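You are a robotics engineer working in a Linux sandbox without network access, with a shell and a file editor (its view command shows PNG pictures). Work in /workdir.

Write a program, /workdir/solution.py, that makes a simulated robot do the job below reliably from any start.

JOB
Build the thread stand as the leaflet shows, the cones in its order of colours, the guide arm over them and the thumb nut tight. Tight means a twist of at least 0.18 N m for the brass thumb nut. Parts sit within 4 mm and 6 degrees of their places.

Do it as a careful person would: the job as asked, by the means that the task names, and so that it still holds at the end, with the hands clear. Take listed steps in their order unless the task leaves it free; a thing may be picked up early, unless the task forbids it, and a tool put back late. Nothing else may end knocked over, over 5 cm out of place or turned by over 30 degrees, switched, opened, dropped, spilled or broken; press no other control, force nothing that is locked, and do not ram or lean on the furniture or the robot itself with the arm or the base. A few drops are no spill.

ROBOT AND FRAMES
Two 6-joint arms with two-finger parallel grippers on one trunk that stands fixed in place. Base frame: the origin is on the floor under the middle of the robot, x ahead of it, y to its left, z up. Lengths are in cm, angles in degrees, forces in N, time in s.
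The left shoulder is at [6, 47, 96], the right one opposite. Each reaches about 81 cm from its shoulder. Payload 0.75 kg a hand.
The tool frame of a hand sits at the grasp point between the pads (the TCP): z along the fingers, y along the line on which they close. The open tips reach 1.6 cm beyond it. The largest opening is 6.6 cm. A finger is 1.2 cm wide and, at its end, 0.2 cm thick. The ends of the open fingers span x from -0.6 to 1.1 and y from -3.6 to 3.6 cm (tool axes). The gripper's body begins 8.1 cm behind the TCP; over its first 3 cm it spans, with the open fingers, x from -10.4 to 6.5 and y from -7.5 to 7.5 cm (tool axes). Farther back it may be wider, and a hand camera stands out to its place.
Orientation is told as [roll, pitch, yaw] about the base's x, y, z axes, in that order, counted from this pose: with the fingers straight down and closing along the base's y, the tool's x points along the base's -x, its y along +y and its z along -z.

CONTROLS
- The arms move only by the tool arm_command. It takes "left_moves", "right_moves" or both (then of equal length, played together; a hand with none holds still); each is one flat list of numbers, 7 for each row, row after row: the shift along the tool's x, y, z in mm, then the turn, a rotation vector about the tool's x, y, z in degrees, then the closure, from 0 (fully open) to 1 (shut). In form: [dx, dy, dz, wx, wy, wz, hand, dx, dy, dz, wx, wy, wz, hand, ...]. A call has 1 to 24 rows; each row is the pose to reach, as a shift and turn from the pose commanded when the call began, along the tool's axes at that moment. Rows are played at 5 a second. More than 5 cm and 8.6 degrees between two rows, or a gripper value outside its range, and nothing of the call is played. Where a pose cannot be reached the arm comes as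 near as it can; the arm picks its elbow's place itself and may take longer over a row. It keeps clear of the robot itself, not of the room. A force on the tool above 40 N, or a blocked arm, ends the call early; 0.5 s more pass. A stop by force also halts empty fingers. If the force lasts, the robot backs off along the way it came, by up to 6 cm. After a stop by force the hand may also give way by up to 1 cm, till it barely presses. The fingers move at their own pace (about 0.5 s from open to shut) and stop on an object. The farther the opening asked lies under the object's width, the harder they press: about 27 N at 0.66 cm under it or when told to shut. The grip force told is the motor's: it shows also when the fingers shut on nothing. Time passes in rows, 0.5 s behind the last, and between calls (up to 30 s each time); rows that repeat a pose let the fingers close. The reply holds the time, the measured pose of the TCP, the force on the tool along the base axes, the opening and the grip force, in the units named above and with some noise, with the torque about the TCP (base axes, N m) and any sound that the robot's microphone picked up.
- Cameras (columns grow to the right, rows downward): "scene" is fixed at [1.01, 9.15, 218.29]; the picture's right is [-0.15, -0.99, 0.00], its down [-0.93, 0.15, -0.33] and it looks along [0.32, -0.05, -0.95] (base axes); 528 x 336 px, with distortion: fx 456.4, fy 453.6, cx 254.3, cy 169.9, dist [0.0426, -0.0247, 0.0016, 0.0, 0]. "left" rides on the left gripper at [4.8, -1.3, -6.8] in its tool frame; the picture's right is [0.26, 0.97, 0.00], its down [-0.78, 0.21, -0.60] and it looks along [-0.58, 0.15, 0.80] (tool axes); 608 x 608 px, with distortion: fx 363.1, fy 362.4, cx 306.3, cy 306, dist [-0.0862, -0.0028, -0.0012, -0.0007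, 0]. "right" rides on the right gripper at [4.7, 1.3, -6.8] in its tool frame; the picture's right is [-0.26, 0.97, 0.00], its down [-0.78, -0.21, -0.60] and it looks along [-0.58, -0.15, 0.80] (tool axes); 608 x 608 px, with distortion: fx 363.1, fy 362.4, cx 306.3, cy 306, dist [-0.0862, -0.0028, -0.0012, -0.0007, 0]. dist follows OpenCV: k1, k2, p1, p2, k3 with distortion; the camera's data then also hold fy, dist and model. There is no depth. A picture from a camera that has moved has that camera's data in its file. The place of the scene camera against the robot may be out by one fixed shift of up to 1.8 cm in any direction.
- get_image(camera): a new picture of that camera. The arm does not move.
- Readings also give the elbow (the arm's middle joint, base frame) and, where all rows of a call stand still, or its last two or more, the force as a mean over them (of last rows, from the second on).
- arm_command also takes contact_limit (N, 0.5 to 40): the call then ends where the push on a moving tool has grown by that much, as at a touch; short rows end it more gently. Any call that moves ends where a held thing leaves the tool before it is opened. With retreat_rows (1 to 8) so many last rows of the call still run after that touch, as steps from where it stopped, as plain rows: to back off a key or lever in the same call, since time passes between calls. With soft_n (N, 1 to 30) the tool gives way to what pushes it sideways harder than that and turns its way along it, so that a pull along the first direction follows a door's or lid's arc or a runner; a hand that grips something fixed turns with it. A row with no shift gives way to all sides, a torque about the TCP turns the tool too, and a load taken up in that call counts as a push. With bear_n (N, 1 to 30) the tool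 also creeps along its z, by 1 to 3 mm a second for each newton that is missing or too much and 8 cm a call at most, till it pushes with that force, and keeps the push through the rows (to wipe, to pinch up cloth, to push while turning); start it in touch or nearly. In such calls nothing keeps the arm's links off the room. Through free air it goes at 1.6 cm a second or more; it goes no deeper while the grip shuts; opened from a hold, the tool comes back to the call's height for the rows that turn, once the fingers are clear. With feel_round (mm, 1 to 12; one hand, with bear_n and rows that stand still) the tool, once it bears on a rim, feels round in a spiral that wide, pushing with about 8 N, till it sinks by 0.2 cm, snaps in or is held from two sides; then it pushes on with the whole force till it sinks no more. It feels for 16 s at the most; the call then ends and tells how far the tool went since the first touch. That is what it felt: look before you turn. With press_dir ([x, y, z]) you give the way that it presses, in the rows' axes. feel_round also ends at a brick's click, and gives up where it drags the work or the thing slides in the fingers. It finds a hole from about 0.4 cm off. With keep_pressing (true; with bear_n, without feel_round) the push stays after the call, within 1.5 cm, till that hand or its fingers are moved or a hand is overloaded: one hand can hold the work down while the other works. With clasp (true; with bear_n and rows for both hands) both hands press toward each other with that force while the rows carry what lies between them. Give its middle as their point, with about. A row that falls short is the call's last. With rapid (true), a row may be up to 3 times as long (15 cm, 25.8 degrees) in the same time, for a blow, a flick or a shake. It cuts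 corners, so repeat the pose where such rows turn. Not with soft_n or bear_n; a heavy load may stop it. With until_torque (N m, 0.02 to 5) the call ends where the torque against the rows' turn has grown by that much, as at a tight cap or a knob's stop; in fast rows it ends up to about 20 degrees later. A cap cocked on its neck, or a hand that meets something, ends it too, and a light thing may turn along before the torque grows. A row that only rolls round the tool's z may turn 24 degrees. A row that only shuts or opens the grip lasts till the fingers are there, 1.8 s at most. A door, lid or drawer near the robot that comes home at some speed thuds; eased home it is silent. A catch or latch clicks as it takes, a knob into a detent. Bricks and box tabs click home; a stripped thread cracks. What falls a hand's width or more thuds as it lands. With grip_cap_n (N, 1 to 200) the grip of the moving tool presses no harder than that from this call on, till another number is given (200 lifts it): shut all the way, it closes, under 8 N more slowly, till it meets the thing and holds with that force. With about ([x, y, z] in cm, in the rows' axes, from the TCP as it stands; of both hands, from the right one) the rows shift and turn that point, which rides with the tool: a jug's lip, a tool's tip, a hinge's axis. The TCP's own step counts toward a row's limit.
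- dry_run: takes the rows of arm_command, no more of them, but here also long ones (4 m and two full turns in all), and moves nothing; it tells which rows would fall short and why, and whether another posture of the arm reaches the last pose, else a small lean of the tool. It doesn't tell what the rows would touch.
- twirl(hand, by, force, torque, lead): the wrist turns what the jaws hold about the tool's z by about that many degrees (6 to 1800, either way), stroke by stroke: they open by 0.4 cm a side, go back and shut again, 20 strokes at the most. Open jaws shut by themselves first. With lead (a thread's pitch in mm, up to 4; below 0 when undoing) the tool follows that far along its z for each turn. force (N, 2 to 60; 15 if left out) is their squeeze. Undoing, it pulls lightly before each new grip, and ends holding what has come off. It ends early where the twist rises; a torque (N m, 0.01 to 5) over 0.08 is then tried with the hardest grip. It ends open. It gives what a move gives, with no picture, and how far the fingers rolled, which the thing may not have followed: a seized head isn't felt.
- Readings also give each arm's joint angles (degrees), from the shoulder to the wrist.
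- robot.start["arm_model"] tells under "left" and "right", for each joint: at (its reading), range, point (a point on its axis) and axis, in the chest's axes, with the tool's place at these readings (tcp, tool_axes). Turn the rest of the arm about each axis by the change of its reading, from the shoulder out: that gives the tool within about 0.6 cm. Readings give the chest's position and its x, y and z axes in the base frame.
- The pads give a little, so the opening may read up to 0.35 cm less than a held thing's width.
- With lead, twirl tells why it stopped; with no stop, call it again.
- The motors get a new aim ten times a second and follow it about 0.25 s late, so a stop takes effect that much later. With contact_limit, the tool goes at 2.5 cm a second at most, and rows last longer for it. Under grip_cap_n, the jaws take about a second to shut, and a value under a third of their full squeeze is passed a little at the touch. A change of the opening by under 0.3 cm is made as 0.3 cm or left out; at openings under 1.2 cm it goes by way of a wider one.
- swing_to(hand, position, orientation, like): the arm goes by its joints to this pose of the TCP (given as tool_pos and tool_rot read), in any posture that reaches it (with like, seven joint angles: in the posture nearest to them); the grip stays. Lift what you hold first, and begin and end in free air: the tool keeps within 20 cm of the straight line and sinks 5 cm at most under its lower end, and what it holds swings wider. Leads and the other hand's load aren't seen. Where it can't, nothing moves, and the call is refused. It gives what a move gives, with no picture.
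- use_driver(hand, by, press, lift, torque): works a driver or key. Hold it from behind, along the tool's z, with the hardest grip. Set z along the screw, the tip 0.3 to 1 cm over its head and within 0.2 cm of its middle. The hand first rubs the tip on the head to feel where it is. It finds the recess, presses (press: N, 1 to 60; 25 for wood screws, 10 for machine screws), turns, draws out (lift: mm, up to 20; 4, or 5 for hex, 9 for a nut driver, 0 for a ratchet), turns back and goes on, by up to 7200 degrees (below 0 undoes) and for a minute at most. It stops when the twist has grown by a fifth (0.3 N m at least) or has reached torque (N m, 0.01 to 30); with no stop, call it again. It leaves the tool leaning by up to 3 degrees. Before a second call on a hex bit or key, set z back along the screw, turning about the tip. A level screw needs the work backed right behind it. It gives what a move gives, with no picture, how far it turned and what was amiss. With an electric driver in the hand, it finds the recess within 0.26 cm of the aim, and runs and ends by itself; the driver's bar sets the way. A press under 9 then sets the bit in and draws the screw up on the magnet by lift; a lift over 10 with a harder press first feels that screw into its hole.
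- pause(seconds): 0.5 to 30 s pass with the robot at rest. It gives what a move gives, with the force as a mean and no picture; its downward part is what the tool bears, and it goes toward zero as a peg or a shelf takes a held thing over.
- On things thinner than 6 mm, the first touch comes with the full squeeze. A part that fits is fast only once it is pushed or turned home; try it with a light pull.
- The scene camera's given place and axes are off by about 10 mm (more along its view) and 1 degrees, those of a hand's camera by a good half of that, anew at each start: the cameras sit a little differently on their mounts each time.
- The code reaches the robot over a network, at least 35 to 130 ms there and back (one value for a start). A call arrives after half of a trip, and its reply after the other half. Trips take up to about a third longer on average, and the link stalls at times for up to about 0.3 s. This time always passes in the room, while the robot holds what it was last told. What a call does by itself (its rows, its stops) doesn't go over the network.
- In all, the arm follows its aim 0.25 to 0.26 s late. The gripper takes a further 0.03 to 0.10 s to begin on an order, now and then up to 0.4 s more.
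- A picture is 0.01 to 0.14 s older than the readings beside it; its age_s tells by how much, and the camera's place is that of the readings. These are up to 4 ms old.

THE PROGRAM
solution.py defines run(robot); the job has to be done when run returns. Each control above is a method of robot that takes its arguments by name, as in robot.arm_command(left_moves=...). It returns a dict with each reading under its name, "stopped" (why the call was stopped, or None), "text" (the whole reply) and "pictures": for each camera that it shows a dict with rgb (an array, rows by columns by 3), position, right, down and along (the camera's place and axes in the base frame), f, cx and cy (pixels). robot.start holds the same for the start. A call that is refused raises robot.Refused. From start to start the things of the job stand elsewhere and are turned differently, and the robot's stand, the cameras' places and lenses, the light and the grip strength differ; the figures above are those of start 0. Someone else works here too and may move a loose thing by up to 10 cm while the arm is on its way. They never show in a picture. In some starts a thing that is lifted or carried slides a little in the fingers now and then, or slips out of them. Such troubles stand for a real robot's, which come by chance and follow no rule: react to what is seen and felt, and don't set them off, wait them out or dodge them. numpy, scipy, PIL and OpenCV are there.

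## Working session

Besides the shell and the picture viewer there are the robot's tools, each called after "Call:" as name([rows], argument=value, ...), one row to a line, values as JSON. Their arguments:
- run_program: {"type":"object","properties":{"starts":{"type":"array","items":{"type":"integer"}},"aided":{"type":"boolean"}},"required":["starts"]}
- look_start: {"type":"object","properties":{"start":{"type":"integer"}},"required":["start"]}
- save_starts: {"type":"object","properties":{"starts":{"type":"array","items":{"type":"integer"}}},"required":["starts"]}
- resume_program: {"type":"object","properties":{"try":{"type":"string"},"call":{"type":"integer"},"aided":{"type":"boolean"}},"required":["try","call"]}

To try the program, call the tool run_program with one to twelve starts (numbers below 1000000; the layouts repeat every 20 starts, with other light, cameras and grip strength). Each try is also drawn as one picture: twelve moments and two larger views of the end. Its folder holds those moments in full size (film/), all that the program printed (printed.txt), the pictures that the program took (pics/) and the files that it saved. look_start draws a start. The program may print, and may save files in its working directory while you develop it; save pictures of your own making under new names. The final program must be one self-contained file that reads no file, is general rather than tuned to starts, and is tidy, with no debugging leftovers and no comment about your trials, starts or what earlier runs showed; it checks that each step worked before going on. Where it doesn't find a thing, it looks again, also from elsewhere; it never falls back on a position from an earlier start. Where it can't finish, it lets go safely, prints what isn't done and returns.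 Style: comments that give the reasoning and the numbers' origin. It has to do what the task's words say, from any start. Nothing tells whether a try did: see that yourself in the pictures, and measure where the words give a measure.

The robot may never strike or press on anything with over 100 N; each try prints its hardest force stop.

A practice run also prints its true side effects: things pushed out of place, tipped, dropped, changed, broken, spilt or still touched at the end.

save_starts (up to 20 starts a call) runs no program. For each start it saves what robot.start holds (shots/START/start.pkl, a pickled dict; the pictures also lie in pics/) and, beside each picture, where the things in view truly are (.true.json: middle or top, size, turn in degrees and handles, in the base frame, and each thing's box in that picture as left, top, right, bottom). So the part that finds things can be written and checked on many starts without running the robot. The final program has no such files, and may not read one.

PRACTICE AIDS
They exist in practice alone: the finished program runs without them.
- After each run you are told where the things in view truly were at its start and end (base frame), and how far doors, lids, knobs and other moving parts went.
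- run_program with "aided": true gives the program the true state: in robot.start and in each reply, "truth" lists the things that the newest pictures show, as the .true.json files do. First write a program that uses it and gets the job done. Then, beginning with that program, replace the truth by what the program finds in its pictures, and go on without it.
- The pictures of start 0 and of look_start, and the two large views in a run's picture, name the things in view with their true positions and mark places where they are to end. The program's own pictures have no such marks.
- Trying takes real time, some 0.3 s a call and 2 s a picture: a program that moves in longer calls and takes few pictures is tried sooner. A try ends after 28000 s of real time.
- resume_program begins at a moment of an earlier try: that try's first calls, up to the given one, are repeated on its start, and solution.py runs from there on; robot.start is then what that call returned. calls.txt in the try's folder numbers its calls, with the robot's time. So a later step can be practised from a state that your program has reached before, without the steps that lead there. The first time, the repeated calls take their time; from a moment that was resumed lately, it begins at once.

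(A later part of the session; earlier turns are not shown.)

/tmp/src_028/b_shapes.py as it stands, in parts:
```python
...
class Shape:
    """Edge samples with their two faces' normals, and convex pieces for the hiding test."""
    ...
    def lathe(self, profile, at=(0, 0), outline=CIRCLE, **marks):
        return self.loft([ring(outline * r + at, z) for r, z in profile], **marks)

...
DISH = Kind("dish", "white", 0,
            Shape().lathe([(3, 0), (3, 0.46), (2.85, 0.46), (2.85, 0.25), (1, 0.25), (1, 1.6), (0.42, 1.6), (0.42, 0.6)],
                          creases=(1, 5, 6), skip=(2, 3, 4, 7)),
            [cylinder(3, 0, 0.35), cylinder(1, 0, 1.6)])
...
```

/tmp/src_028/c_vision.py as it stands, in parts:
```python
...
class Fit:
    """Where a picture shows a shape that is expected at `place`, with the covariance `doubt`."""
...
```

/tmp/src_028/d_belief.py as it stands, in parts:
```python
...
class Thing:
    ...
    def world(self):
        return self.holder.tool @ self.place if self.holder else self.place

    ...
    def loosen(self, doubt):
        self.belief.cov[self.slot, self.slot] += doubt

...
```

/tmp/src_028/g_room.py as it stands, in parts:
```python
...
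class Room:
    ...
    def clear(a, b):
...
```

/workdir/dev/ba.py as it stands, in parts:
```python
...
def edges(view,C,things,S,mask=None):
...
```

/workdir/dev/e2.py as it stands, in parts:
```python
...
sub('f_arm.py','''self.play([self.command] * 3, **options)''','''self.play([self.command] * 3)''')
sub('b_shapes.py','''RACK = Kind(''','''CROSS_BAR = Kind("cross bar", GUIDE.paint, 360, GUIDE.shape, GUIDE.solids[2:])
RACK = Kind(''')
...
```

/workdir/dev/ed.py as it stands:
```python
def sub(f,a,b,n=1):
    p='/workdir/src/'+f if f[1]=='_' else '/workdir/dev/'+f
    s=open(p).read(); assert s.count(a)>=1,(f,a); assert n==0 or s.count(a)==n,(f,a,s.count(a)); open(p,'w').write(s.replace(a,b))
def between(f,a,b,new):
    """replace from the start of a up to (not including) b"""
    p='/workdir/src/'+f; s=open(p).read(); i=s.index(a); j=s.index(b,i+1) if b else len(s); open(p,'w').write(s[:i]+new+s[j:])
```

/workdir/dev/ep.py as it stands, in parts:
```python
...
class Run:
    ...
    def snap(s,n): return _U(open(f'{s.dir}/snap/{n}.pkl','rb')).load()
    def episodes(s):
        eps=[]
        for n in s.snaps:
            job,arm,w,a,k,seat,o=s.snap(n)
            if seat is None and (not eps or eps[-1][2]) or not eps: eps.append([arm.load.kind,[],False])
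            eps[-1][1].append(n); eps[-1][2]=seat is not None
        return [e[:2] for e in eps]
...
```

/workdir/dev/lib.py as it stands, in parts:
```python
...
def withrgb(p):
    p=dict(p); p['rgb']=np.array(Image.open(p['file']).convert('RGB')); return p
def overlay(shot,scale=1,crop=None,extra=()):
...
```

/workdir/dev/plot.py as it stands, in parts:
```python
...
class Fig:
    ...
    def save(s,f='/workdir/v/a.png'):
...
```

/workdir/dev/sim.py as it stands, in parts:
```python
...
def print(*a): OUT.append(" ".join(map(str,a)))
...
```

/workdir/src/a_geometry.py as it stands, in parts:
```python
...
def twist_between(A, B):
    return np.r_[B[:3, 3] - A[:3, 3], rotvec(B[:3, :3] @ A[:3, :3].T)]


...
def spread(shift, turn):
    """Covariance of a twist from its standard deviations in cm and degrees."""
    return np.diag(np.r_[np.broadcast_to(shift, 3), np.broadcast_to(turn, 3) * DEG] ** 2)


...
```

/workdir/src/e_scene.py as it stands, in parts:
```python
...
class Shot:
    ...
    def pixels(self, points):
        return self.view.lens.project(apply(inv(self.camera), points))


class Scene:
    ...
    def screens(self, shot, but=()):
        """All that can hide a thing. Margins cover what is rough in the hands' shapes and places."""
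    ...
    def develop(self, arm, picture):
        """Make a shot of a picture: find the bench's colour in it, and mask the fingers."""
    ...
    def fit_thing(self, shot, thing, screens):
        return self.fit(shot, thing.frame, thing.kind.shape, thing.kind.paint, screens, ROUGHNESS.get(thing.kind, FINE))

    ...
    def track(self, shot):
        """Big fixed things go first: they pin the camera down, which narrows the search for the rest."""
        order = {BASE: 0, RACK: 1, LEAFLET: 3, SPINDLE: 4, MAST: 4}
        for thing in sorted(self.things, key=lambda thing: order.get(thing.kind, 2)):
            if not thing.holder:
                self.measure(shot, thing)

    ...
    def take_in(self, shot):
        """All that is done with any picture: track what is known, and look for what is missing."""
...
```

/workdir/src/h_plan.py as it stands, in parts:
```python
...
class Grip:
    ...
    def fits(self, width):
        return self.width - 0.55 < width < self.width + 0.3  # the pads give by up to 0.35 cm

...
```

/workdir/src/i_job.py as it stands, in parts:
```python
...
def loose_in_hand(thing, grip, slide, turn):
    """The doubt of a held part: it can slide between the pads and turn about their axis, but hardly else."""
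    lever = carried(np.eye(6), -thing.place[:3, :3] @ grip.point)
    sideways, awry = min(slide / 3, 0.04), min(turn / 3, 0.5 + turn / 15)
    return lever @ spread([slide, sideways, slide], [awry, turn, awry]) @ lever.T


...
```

```bash
cd /workdir/dev; cat > /tmp/a.py <<'E'
from ep import *
r=Run('030_start117')
job,arm,w,a,k,seat,o=r.snap(162); t=arm.load
shots=[job.scene.develop(x,withrgb(r.log[n][2]['pictures'][x.side])) for x,n in ((arm,163),(w,164))]
t.loosen(loose_in_hand(t,arm.grip,.05,.5))
for s in shots: job.scene.take_in(s)
print([ (x.kind.name[:4],round(f.support,2),round(f.surprise,1)) for s in shots for x,f in s.fits.items() if x in s.seen])
ims=[]
for j in ((0.001,.001),(0.2,3),(.6,9)):
    J=loose_in_hand(t,arm.grip,*j); t.loosen(J)
    for s in shots:
        f=job.scene.fit_thing(s,t,job.scene.screens(s,[t]))[0]; s.fits={t:f}; s.seen={t}
        print(j,s.arm.side,'sup %.2f con %.2f ev %.1f sur %.1f blur %.1f share %.2f w %.0f'%(f.support,f.contrast,f.evidence,f.surprise,f.blur,f.share,f.edges.weight.sum()),twist_between(t.world,f.place))
        c=607-s.pixels(t.world[None,:3,3])[0]; h=150 if s.arm is arm else 60
        ims.append(overlay(s,200/h,(c[0]-h,c[1]-h,c[0]+h,c[1]+h))[:398,:398])
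    t.loosen(-J)
Image.fromarray(np.vstack([np.hstack(ims[0::2]),np.hstack(ims[1::2])])).save('/workdir/v/a.png')
E
./py /tmp/a.py; sed -n '/^class Edges/,/^class Fit/p' ../src/c_vision.py; cat /tmp/s1.txt /tmp/s2.txt
```

```text
[('base', np.float64(0.53), np.float64(0.9)), ('rack', np.float64(0.71), np.float64(0.7)), ('guid', np.float64(0.76), np.float64(0.7)), ('leaf', np.float64(0.76), np.float64(0.1)), ('spin', np.float64(0.59), np.float64(1.2)), ('base', np.float64(0.57), np.float64(0.5)), ('rack', np.float64(0.74), np.float64(0.7)), ('cone', np.float64(0.61), np.float64(0.5)), ('dish', np.float64(0.65), np.float64(0.2)), ('slee', np.float64(0.79), np.float64(0.1)), ('slee', np.float64(0.77), np.float64(0.4)), ('slee', np.float64(0.76), np.float64(0.3)), ('thum', np.float64(0.78), np.float64(0.2)), ('guid', np.float64(0.78), np.float64(0.3)), ('leaf', np.float64(0.74), np.float64(0.4))]
(0.001, 0.001) left sup 0.46 con 0.05 ev 18.0 sur 0.8 blur 3.3 share 0.61 w 86 [-0.    0.01  0.01 -0.   -0.    0.  ]
(0.001, 0.001) right sup 0.52 con 0.24 ev 9.4 sur 0.9 blur 1.3 share 0.51 w 35 [ 0.03 -0.03  0.03 -0.   -0.    0.  ]
(0.2, 3) left sup 0.46 con 0.06 ev 17.0 sur 0.6 blur 11.3 share 0.55 w 82 [-0.   -0.02 -0.   -0.01 -0.    0.01]
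(0.2, 3) right sup 0.53 con 0.22 ev 10.2 sur 0.6 blur 4.2 share 0.52 w 36 [ 0.04 -0.07  0.04 -0.02 -0.01  0.  ]
(0.6, 9) left sup 0.53 con 0.02 ev 22.7 sur 1.0 blur 31.8 share 0.54 w 80 [ 0.09 -0.15 -0.13  0.    0.02  0.01]
(0.6, 9) right sup 0.46 con 0.16 ev 7.6 sur 1.7 blur 12.0 share 0.51 w 36 [ 0.08 -0.07 -0.22  0.01 -0.03 -0.  ]
class Edges:
    """The edge samples of one placed shape that a camera can see."""

    def __init__(self, view, camera, shape, place, screens):
        self.view, self.camera = view, camera
        to_camera, eye = inv(camera) @ place, apply(inv(place), camera[:3, 3])
        index, outline = shape.showing(eye)
        keep = ~shape.hides(eye, shape.points[index] + shape.sunk[index, None] * UP, -0.03)
        index, outline = index[keep], outline[keep]
        local = apply(to_camera, shape.points[index])
        keep = (local[:, 2] > 1) & view.inside(view.lens.project(local))
        keep[keep] = ~hidden_by(screens, camera[:3, 3], apply(place, shape.points[index[keep]] + shape.sunk[index[keep], None] * UP))
        self.share = keep.sum() / max(len(keep), 1)
        self.index, outline = index[keep], outline[keep]
        self.points = shape.points[self.index]
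        self.px = view.lens.project(local[keep])
        step = view.lens.project(apply(to_camera, self.points + shape.steps[self.index])) - self.px
        length = np.linalg.norm(step, axis=1) + 1e-9
        self.normal = np.c_[step[:, 1], -step[:, 0]] / length[:, None]
        self.weight = np.minimum(length / 8, 1.0)  # samples nearer than 8 pixels share their errors
        # Normals point outward: away from the face that is turned to the eye.
        left, right = shape.left[self.index], shape.right[self.index]
        rays = unit(eye - self.points + 1e-9)
        outward = left * np.abs((right * rays).sum(1))[:, None] + right * np.abs((left * rays).sum(1))[:, None]
        out = view.lens.project(apply(to_camera, self.points + 0.02 * unit(outward + 1e-9))) - self.px
        self.normal *= np.where((out * self.normal).sum(1) < 0, -1, 1)[:, None]
        # The rim is the part of the outline with no more of the shape itself behind it.
        beyond = eye + 3 * (self.points + 0.12 * unit(outward + 1e-9) - eye)
        self.rim = outline & ~shape.hides(eye, beyond, 0.0)
        # Errors that samples share, however many there are: blur shifts or fattens the outline by some 0.4
        # pixels, the thing may be a little fatter than its model, and each 2.5 cm of edge has an error of its own.
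        self.rough = shape.rough * view.lens.f[0] / local[keep, 2]
        sides = np.round(np.arctan2(*self.normal.T) / (math.pi / 2)) % 4
        patch = np.unique(np.floor(self.points / 2.5 + 0.3) @ [4, 400, 40000] + sides, return_inverse=True)[1]
        self.shared = np.c_[0.4 * self.normal, 0.4 * self.rim, 0.5 * self.rough * outline,
                            np.eye(patch.max(initial=-1) + 1)[patch] * np.hypot(0.25, self.rough)[:, None]]

    def motion(self, place):
        """Each sample's pixel, and how a twist of the shape moves it (samples x 2 x 6)."""
        world = apply(place, self.points)
        local = apply(inv(self.camera), world)
        px = self.view.lens.project(local)
        slope = np.stack([self.view.lens.project(local + 0.01 * axis) - px for axis in self.camera[:3, :3]], 2) / 0.01
        return px, np.concatenate([slope, np.cross((world - place[:3, 3])[:, None], slope)], 2)

    def search(self, paint, place, root, rng):
        """The twist, within the doubt `root` @ normal noise, that lays the samples best on the picture.

        A swarm of guesses is scored on ever sharper maps; the best of each round breed the next."""
        chosen = rng.choice(len(self.px), min(len(self.px), 160), False, self.weight / self.weight.sum())
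        px, slope = (a[chosen] for a in self.motion(place))
        slope = (slope @ root).reshape(-1, 6)
        stiffness = slope.T @ slope / len(px)  # squared pixels for each unit of doubt
        nx, ny = self.normal[chosen].T
        pattern = np.c_[-nx * self.rim[chosen], -ny * self.rim[chosen], nx * nx - ny * ny, 2 * nx * ny].astype(np.float32)
        top = int(np.clip(round(math.log2(math.sqrt(np.trace(stiffness)) / 4 + 1e-9)), 0, 3))
        swarm = 1.3 * rng.standard_normal((2500, 6))
        for level, width in [(top, 2.0)] + [(k, 1.2) for k in range(top, -1, -1)] + [(0, 0.6)]:
            spots = (px + (swarm @ slope.T).reshape(len(swarm), -1, 2) + 0.5) / 2 ** level - 0.5
            score = pick(self.view.field(paint, level), spots).reshape(len(swarm), -1) @ pattern.ravel() / len(px)
            best = swarm[np.argsort(0.008 * (swarm ** 2).sum(1) - score)[:30]]
            step = np.linalg.cholesky(np.linalg.inv(4 * np.eye(6) + stiffness / (width * 2 ** level) ** 2))
            swarm = np.vstack([best, np.repeat(best, 30, 0) + rng.standard_normal((900, 6)) @ step.T])
        return root @ swarm[0]

    def match(self, place, steps, width):
        """Information and pull on the shape's twist from the colour steps within `width` pixels."""
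        px, slope = self.motion(place)
        miss = steps[0] - ((px - self.px) * self.normal).sum(1)[:, None]
        share = steps[1] * np.exp(-0.5 * miss ** 2 / (width ** 2 + 0.5 * self.rough[:, None] ** 2))
        total = share.sum(1)
        self.support = total / (total + 0.25)
        rows = np.c_[(slope * self.normal[..., None]).sum(1), self.shared]
        weighted = rows.T * self.weight * self.support / max(0.8 * width, 1.0) ** 2
        H, pull = weighted @ rows, weighted @ ((share * miss).sum(1) / (total + 1e-9))
        gain = H[:6, 6:] @ np.linalg.inv(H[6:, 6:] + np.eye(len(H) - 6))
        return H[:6, :6] - gain @ H[6:, :6], pull[:6] - gain @ pull[6:]


class Fit:
```

View /workdir/v/a.png

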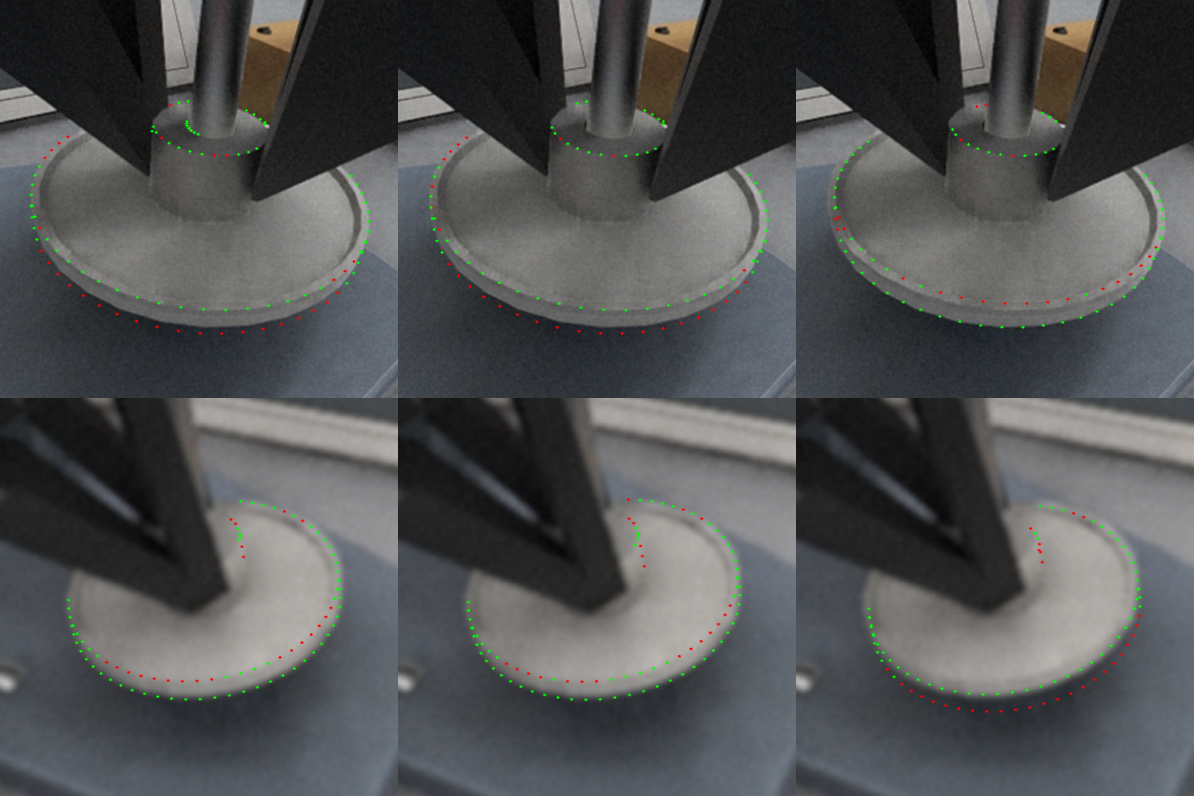

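```bash
ps aux | grep sim.py | head -4; cat /tmp/s1.txt /tmp/s2.txt
```

```text
agent    18018  0.0  0.1   5260  4112 ?        S    17:57   0:00 /bin/bash ./py sim.py 1 3
agent    18020  0.0  0.1   5260  4188 ?        S    17:57   0:00 /bin/bash ./py sim.py 3 5
ok   L0 s1 takes 17 worst 2.1 cpu 49 | relay dish [38.  4.]; MOVED cone [70. 30.] [76. 30.]; the cone isn't where it was
ok   L0 s3 takes 17 worst 2.1 cpu 50 | MOVED dish [61. 20.] [61. 23.]; the dish isn't where it was; relay dish [38.  4.]
```

```bash
cd /workdir/dev; cat > dishfit.py <<'E'
from ep import *
from scipy.optimize import minimize
V=[]
for tag in ('030_start117','030_start121','030_start109','030_start128','030_start133','028_start112','028_start115','028_start103'):
    r=Run(tag)
    for kind,calls in [e for e in r.episodes() if e[0] is DISH][:2]:
        for n in (calls[1],calls[-1]):
            job,arm,w,a,k,seat,o=r.snap(n); t=arm.load
            for x,m in ((arm,n+1),(w,n+2)):
                if x:
                    s=job.scene.develop(x,withrgb(r.log[m][2]['pictures'][x.side])); job.scene.track(s)
                    V.append((s.view,s.camera,t.world,job.scene.screens(s,[t]),x is arm)); s.view.maps.clear()
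def shape(R,z0,z1,hr,ht,inner=0):
    return Shape().lathe([(R,z0),(R,z1),(R-.15,z1),(R-.15,.25),(hr,.25),(hr,ht),(0.42,ht),(0.42,0.6)],creases=(1,5,6)+((2,) if inner else ()),skip=(3,4,7)+(() if inner else (2,)))
rng=np.random.default_rng(0)
P=[(3,0,.46,1,1.6),(3,.06,.46,1,1.6),(3,.11,.46,1,1.6),(3,.16,.46,1,1.6),(3,0,.35,1,1.6),(3,.11,.46,1,1.7),(3,0,.35,1,1.45),(2.95,.11,.46,1,1.6),(3,.11,.46,.95,1.6),(3,.11,.46,1,1.6,1)]
S=[shape(*p) for p in P]; res=[]
for view,cam,place,scr,own in V:
    res.append([own]+[Fit(view,cam,s,'white',place,spread(.06,.6),scr,rng).support for s in S]); view.maps.clear()
res=np.array(res)
for i,p in enumerate(P): print(p,'own %.3f watcher %.3f'%(res[res[:,0]==1,i+1].mean(),res[res[:,0]==0,i+1].mean()))
E
timeout 570 ./py dishfit.py; cat /tmp/s1.txt /tmp/s2.txt
```

```text
(3, 0, 0.46, 1, 1.6) own 0.569 watcher 0.500
(3, 0.06, 0.46, 1, 1.6) own 0.576 watcher 0.531
(3, 0.11, 0.46, 1, 1.6) own 0.607 watcher 0.544
(3, 0.16, 0.46, 1, 1.6) own 0.615 watcher 0.547
(3, 0, 0.35, 1, 1.6) own 0.585 watcher 0.525
(3, 0.11, 0.46, 1, 1.7) own 0.587 watcher 0.544
(3, 0, 0.35, 1, 1.45) own 0.576 watcher 0.526
(2.95, 0.11, 0.46, 1, 1.6) own 0.591 watcher 0.536
(3, 0.11, 0.46, 0.95, 1.6) own 0.585 watcher 0.546
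(3, 0.11, 0.46, 1, 1.6, 1) own 0.604 watcher 0.501
ok   L0 s1 takes 17 worst 2.1 cpu 49 | relay dish [38.  4.]; MOVED cone [70. 30.] [76. 30.]; the cone isn't where it was
ok   L1 s1 takes 16 worst 1.4 cpu 56 | MOVED sleeve [47. 13.] [43. 17.]; the sleeve isn't where it was
ok   L0 s3 takes 17 worst 2.1 cpu 50 | MOVED dish [61. 20.] [61. 23.]; the dish isn't where it was; relay dish [38.  4.]
ok   L1 s3 takes 16 worst 1.5 cpu 50 | MOVED dish [38. -0.] [30. -2.]; the dish isn't where it was
```

```bash
cd /workdir/dev; python - <<'E'
s=open('dishfit.py').read()
i=s.index("P=[(3,0"); j=s.index("\n",i)
s=s[:i]+"P=[(3,0,.46,1,1.6)]+[(3,.46-h,.46,1,.46+d) for h in (.27,.31,.35) for d in (1.08,1.14,1.2,1.27)]+[(3.04,.15,.46,1,1.6),(3,.15,.46,1.04,1.6)]"+s[j:]
s=s.replace("spread(.06,.6)","spread(.12,1)")
open('dishfit.py','w').write(s)
E
timeout 570 ./py dishfit.py; cat /tmp/s1.txt /tmp/s2.txt | cut -c1-200 | tail -n +5
```

```text
(3, 0, 0.46, 1, 1.6) own 0.567 watcher 0.500
(3, 0.19, 0.46, 1, 1.54) own 0.579 watcher 0.561
(3, 0.19, 0.46, 1, 1.5999999999999999) own 0.622 watcher 0.562
(3, 0.19, 0.46, 1, 1.66) own 0.623 watcher 0.560
(3, 0.19, 0.46, 1, 1.73) own 0.601 watcher 0.560
(3, 0.15000000000000002, 0.46, 1, 1.54) own 0.598 watcher 0.561
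(3, 0.15000000000000002, 0.46, 1, 1.5999999999999999) own 0.631 watcher 0.560
(3, 0.15000000000000002, 0.46, 1, 1.66) own 0.624 watcher 0.558
(3, 0.15000000000000002, 0.46, 1, 1.73) own 0.591 watcher 0.559
(3, 0.11000000000000004, 0.46, 1, 1.54) own 0.595 watcher 0.553
(3, 0.11000000000000004, 0.46, 1, 1.5999999999999999) own 0.619 watcher 0.554
(3, 0.11000000000000004, 0.46, 1, 1.66) own 0.607 watcher 0.555
(3, 0.11000000000000004, 0.46, 1, 1.73) own 0.574 watcher 0.555
(3.04, 0.15, 0.46, 1, 1.6) own 0.627 watcher 0.555
(3, 0.15, 0.46, 1.04, 1.6) own 0.611 watcher 0.557
ok   L1 s3 takes 16 worst 1.5 cpu 50 | MOVED dish [38. -0.] [30. -2.]; the dish isn't where it was
ok   L2 s3 takes 16 worst 2.2 cpu 48 | MOVED cone [52. 27.] [56. 32.]; the cone isn't where it was
ok   L3 s3 takes 16 worst 2.9 cpu 48 | MOVED sleeve [38.  0.] [30. -3.]; the sleeve isn't where it was
```

```bash
cd /workdir/dev; for r in 030_start117 030_start122; do ./py ep.py $r dish; done; cat > /tmp/e.py <<'E'
from ed import *
sub('b_shapes.py','[(3, 0), (3, 0.46), (2.85, 0.46), (2.85, 0.25)','[(3, 0.14), (3, 0.45), (2.85, 0.45), (2.85, 0.25)')
E
./py /tmp/e.py; echo; for r in 030_start117 030_start122; do ./py ep.py $r dish; done; grep -h ^JUMP ../runs/030_*/dbg.txt ../runs/028_*/dbg.txt | awk '{print substr($3,1,4)}' | sort | uniq -c
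```

```text
030_start117 dish 143 n 9 mean [ 0.09 -0.04 -0.03  0.08] max [0.2  0.19 0.14 1.14] bad 1 sd [0.05 0.04 0.04]
030_start117 dish 205 n 5 mean [ 0.09 -0.06 -0.09 -0.97] max [0.22 0.17 0.25 1.61] bad 0 sd [0.05 0.04 0.06]
030_start117 dish 238 n 4 mean [-0.06  0.    0.11  0.35] max [0.06 0.04 0.14 0.49] bad 0 sd [0.06 0.05 0.07]
030_start122 dish 146 n 5 mean [ 0.22  0.06 -0.08 -0.28] max [0.26 0.11 0.11 0.48] bad 0 sd [0.06 0.06 0.06]
030_start122 dish 185 n 5 mean [ 0.15 -0.06 -0.08 -0.66] max [0.19 0.11 0.13 1.43] bad 0 sd [0.04 0.03 0.03]
030_start122 dish 221 n 6 mean [ 0.12 -0.03 -0.15 -0.6 ] max [0.19 0.07 0.35 3.92] bad 0 sd [0.04 0.03 0.04]

030_start117 dish 143 n 9 mean [0.   0.03 0.01 0.06] max [0.06 0.07 0.05 0.54] bad 0 sd [0.05 0.04 0.04]
030_start117 dish 205 n 5 mean [-0.03  0.02  0.06  0.02] max [0.07 0.06 0.13 0.42] bad 0 sd [0.05 0.04 0.06]
030_start117 dish 238 n 4 mean [-0.06 -0.01  0.09  0.17] max [0.06 0.04 0.12 0.27] bad 0 sd [0.06 0.05 0.07]
030_start122 dish 146 n 5 mean [-0.03  0.01  0.05 -0.15] max [0.09 0.05 0.07 0.46] bad 0 sd [0.06 0.06 0.06]
030_start122 dish 185 n 5 mean [ 0.    0.04  0.01 -0.12] max [0.04 0.06 0.05 0.67] bad 0 sd [0.04 0.03 0.03]
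030_start122 dish 221 n 6 mean [-0.03  0.    0.04  0.  ] max [0.09 0.08 0.07 1.06] bad 0 sd [0.04 0.03 0.03]
      1 cone
     33 dish
      6 guid
      3 mast
      1 slee
      3 thum
```

```bash
cd /workdir/dev; for r in 030_start133 030_start122 030_start117; do N=5 timeout 190 ./py ep.py $r spin,slee,cone,mast,guid,thum | sed 's/030_start//; s/ sd.*//' ; done | sort -k2,2 -s; cat /tmp/s1.txt /tmp/s2.txt | grep -vc FAIL;  cat /tmp/s1.txt /tmp/s2.txt | grep -E "FAIL|Error|clear|follow|reach"
```

```text
133 cone 331 n 4 mean [ 0.04  0.04 -0.   -0.18] max [0.08 0.06 0.03 0.33] bad 0
133 cone 359 n 4 mean [ 0.02  0.03 -0.03  0.14] max [0.05 0.05 0.07 0.55] bad 0
133 cone 387 n 4 mean [ 0.02 -0.03  0.01  0.22] max [0.08 0.04 0.02 0.34] bad 0
122 cone 366 n 4 mean [ 0.01  0.02 -0.01  0.38] max [0.07 0.05 0.02 0.81] bad 0
122 cone 394 n 4 mean [ 0.05  0.05 -0.01 -0.52] max [0.08 0.08 0.02 0.78] bad 0
122 cone 422 n 4 mean [ 0.01 -0.03 -0.01  0.47] max [0.03 0.05 0.06 0.71] bad 0
117 cone 384 n 4 mean [ 0.02  0.05 -0.03 -0.13] max [0.06 0.08 0.04 0.71] bad 0
117 cone 412 n 4 mean [ 0.03  0.01  0.   -0.17] max [0.07 0.02 0.03 0.3 ] bad 0
117 cone 439 n 4 mean [0.03 0.   0.01 0.44] max [0.06 0.01 0.05 0.67] bad 0
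133 guid 494 n 4 mean [ 0.    0.03 -0.04  0.16] max [0.06 0.06 0.07 0.2 ] bad 0
122 guid 490 n 4 mean [0.1  0.02 0.03 0.02] max [0.11 0.05 0.05 0.53] bad 0
117 guid 516 n 4 mean [ 0.07  0.    0.3  -0.21] max [0.13 0.08 1.23 1.81] bad 0
133 mast 418 n 4 mean [-0.   -0.01 -0.05 -0.03] max [0.05 0.08 0.1  0.82] bad 0
122 mast 453 n 4 mean [-0.03  0.07 -0.04 -0.07] max [0.04 0.12 0.08 0.43] bad 0
117 mast 475 n 4 mean [ 0.03  0.03 -0.03  0.11] max [0.06 0.05 0.06 0.31] bad 0
133 slee 233 n 4 mean [ 0.01 -0.02 -0.08  0.01] max [0.03 0.06 0.1  0.54] bad 0
133 slee 266 n 4 mean [ 0.    0.   -0.03 -0.05] max [0.04 0.04 0.1  0.18] bad 0
133 slee 296 n 4 mean [-0.    0.   -0.04 -0.55] max [0.04 0.04 0.06 0.84] bad 0
122 slee 260 n 4 mean [-0.01 -0.04 -0.07  0.12] max [0.03 0.09 0.11 0.4 ] bad 0
122 slee 294 n 4 mean [ 0.02 -0.01 -0.03  0.46] max [0.06 0.04 0.09 0.54] bad 0
122 slee 328 n 4 mean [ 0.01  0.05 -0.02  0.4 ] max [0.04 0.09 0.04 0.61] bad 0
117 slee 272 n 4 mean [ 0.01 -0.01 -0.08 -0.29] max [0.06 0.05 0.1  0.51] bad 0
117 slee 310 n 4 mean [ 0.01 -0.01  0.01  0.24] max [0.04 0.03 0.04 0.44] bad 0
117 slee 351 n 4 mean [ 0.02  0.05 -0.05  0.41] max [0.06 0.08 0.06 0.45] bad 0
133 spin 43 n 4 mean [ 0.03  0.01 -0.07  0.24] max [0.06 0.04 0.11 0.32] bad 0
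133 spin 73 n 4 mean [ 0.02  0.03 -0.03  0.19] max [0.04 0.04 0.07 0.3 ] bad 0
133 spin 101 n 4 mean [ 0.03 -0.01 -0.04  0.25] max [0.05 0.04 0.11 0.42] bad 0
122 spin 43 n 4 mean [ 0.01  0.03 -0.04 -0.19] max [0.02 0.05 0.06 0.85] bad 0
122 spin 81 n 4 mean [ 0.04  0.04 -0.02 -0.01] max [0.06 0.06 0.04 0.59] bad 0
122 spin 110 n 4 mean [ 0.01  0.02 -0.07 -0.69] max [0.06 0.07 0.14 0.8 ] bad 0
117 spin 43 n 4 mean [ 0.01  0.02 -0.03 -0.29] max [0.07 0.08 0.09 0.92] bad 0
117 spin 73 n 4 mean [ 0.04  0.03 -0.    0.03] max [0.09 0.06 0.05 0.46] bad 0
117 spin 101 n 4 mean [ 0.02  0.01 -0.05 -0.19] max [0.04 0.05 0.09 0.67] bad 0
133 thum 543 n 4 mean [ 0.01  0.01  0.01 -0.43] max [0.07 0.04 0.06 0.49] bad 0
122 thum 545 n 4 mean [-0.01 -0.04  0.07 -0.44] max [0.03 0.09 0.1  0.57] bad 0
117 thum 563 n 4 mean [-0.06  0.12  0.06 -0.55] max [0.08 0.14 0.07 0.81] bad 0
29
FAIL L3 s1 takes 14 worst 1.9 cpu 216 | MOVED cone [77. 25.] [82. 23.]; the cone isn't where it was; relay thumb nut [38. 13.]; relay guide arm [ 50. -19.]; neither hand can get the cone to its seat; too many tries have failed
ok   L6 s1 takes 17 worst 2.0 cpu 72 | unwatched sleeve; MOVED cone [40. 36.] [44. 33.]; the cone isn't where it was; relay guide arm [38. -4.]; no clear way for the right arm; trying again
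ok   L6 s3 takes 17 worst 2.0 cpu 76 | unwatched sleeve; MOVED cone [51. 36.] [47. 31.]; the cone isn't where it was; relay guide arm [38. -4.]; no clear way for the right arm; trying again
```

```bash
cd /workdir/dev; N=8 ./py ep.py 030_start117 guid -v | cut -c1-200; n=$(grep -n "^PRINT.*no clear" ../runs/028_start106/dbg.txt | cut -d: -f1); sed -n "$((n-8)),$((n+14))p" ../runs/028_start106/dbg.txt | cut -c1-150
```

```text
   516 err [ 0.04 -0.04  0.05] lean 0.2/0 held [ 0.29 -0.    1.04] p19.9 r0.2 sd [0.04 0.02 0.05] r+ 0.65/6/0.4 
   520 err [0.13 0.08 1.23] lean 1.2/3 held [-0.16 -0.01 -0.01] p19.6 r-0.6 sd [0.11 0.06 0.1 ] r- 0.36/7/2.3 l+ 0.55/24/2.0 
   525 err [ 0.04 -0.04  0.03] lean 0.2/0 held [ 0.31 -0.    1.09] p22.6 r0.1 sd [0.04 0.03 0.05] r+ 0.67/37/2.1 l- 0.41/23/3.7 
   528 err [ 0.04 -0.02 -0.05] lean 0.2/0 held [ 0.29 -0.    1.1 ] p22.7 r0.0 sd [0.03 0.02 0.04] r+ 0.66/2/0.4 l+ 0.65/3/0.6 
   533 err [ 0.08 -0.01  0.  ] lean 0.6/0 held [ 0.29 -0.01  1.11] p22.7 r0.0 sd [0.03 0.02 0.04] r+ 0.64/2/0.2 l+ 0.65/1/0.5 
   538 err [ 0.05 -0.03 -0.05] lean 0.2/0 held [ 0.29 -0.01  1.12] p22.7 r0.0 sd [0.04 0.02 0.04] r+ 0.63/2/0.3 l+ 0.62/1/0.7 
   541 err [ 0.07 -0.03 -0.01] lean 0.3/0 held [ 0.29 -0.01  1.13] p22.6 r0.1 sd [0.03 0.02 0.04] r+ 0.64/2/0.3 l+ 0.68/2/0.2 
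   544 err [ 0.11  0.   -0.04] lean 0.3/0 held [ 0.29 -0.01  1.12] p22.7 r0.1 sd [0.03 0.02 0.04] r+ 0.62/2/0.3 l+ 0.64/2/0.3 
030_start117 guid 516 n 7 mean [ 0.07 -0.01  0.16  0.  ] max [0.13 0.08 1.23 1.81] bad 0 sd [0.11 0.07 0.06]
   #531 line r z2.1 miss [ 0.06 -0.03  0.17] [ 0.18  0.08 -0.19] t770 F[-2.3, -0.6, 1.5] M[0.02, 0.13, -0.02] w2.67 g0
    o221 r 
   #533 open r 0.0 t772 F[-5.8, -2.1, 2.2] M[0.01, 0.06, 0.01] w1.11 g23
   #534 line r z4.9 miss [0.12 0.08 0.53] [-0.06 -0.43 -0.18] t774 F[7.2, 2.0, -4.6] M[0.03, -0.17, 0.05] w1.11 g22
   held #535 o221r+0.67/4/0.7 o222r+0.66/8/0.6 [0.23 0.01 0.84] pitch 28.2 roll -0.2 sd [0.03 0.02 0.04]
PUT #535 [ 40.8 -12.    0. ] heading 150 cost 2.5 watcher False
   #536 swing l [ 41. -29. 114.  -2.  96.  15.] miss [ 0.02 -0.23 -0.01 -0.01 -0.11  0.12]
TROUBLE in travel 536 Trouble no clear way for the right arm
PRINT #536 no clear way for the right arm; trying again
   #537 line r z6.9 miss [-0.12 -0.06  0.14] [-0.3   0.45  0.09] t778 F[10.4, 4.2, -3.6] M[0.06, -0.21, 0.0] w1.11 g22
   #538 line r z9.3 miss [0.17 0.   0.39] [ 0.   -0.44  0.05] t779 F[0.7, 0.2, -4.5] M[0.01, -0.22, 0.03] w1.11 g22
   #539 line r z11.4 miss [-0.01 -0.06  0.37] [-0.05 -0.17 -0.19] t780 F[0.0, -0.3, -3.7] M[0.02, -0.16, 0.02] w1.11 g22
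   #540 line r z13.5 miss [0.01 0.   0.35] [-0.12  0.07 -0.21] t782 F[-0.9, 0.3, -4.2] M[0.05, -0.18, 0.04] w1.11 g22
   #541 line r z15.7 miss [0.11 0.03 0.44] [ 0.06 -0.09 -0.14] t783 F[-0.1, 0.2, -4.3] M[-0.01, -0.18, 0.04] w1.11 g22
   #542 line r z17.7 miss [-0.01  0.    0.3 ] [-0.04  0.15 -0.08] t784 F[-0.3, -0.9, -4.3] M[0.03, -0.13, 0.0] w1.11 g22
   held #543 o222r+0.66/8/0.6 o223r+0.62/8/0.2 [0.22 0.01 0.85] pitch 28.2 roll -0.2 sd [0.03 0.02 0.04]
   #544 swing l [ 41. -29. 114.  -2.  96.  15.] miss [-0.06  0.28 -0.13 -0.03  0.05  0.11]
PUT #544 [ 40.8 -12.    0. ] heading 150 cost 2.5 watcher False
   #545 swing r [ 17.  38.  60. -10.  54.  14.] miss [ 0.03  0.24 -0.12 -0.07 -0.03  0.34]
   #546 swing r [ 29.   8.  70.   9.  73. -46.] miss [ 0.04  0.38 -0.38 -0.4  -0.23  0.39]
   #547 swing r [  37.   23.  102.   23.   69. -127.] miss [-0.14  0.1  -0.18  0.3   0.15  0.01]
   #548 swing r [  40.   48.   75.   24.   70. -125.] miss [-0.01 -0.17  0.61 -0.18 -0.32 -0.16]
   held #549 o223r+0.62/8/0.2 o224r+0.61/4/0.3 [0.23 0.01 0.85] pitch 28.2 roll -0.2 sd [0.03 0.02 0.04]
```

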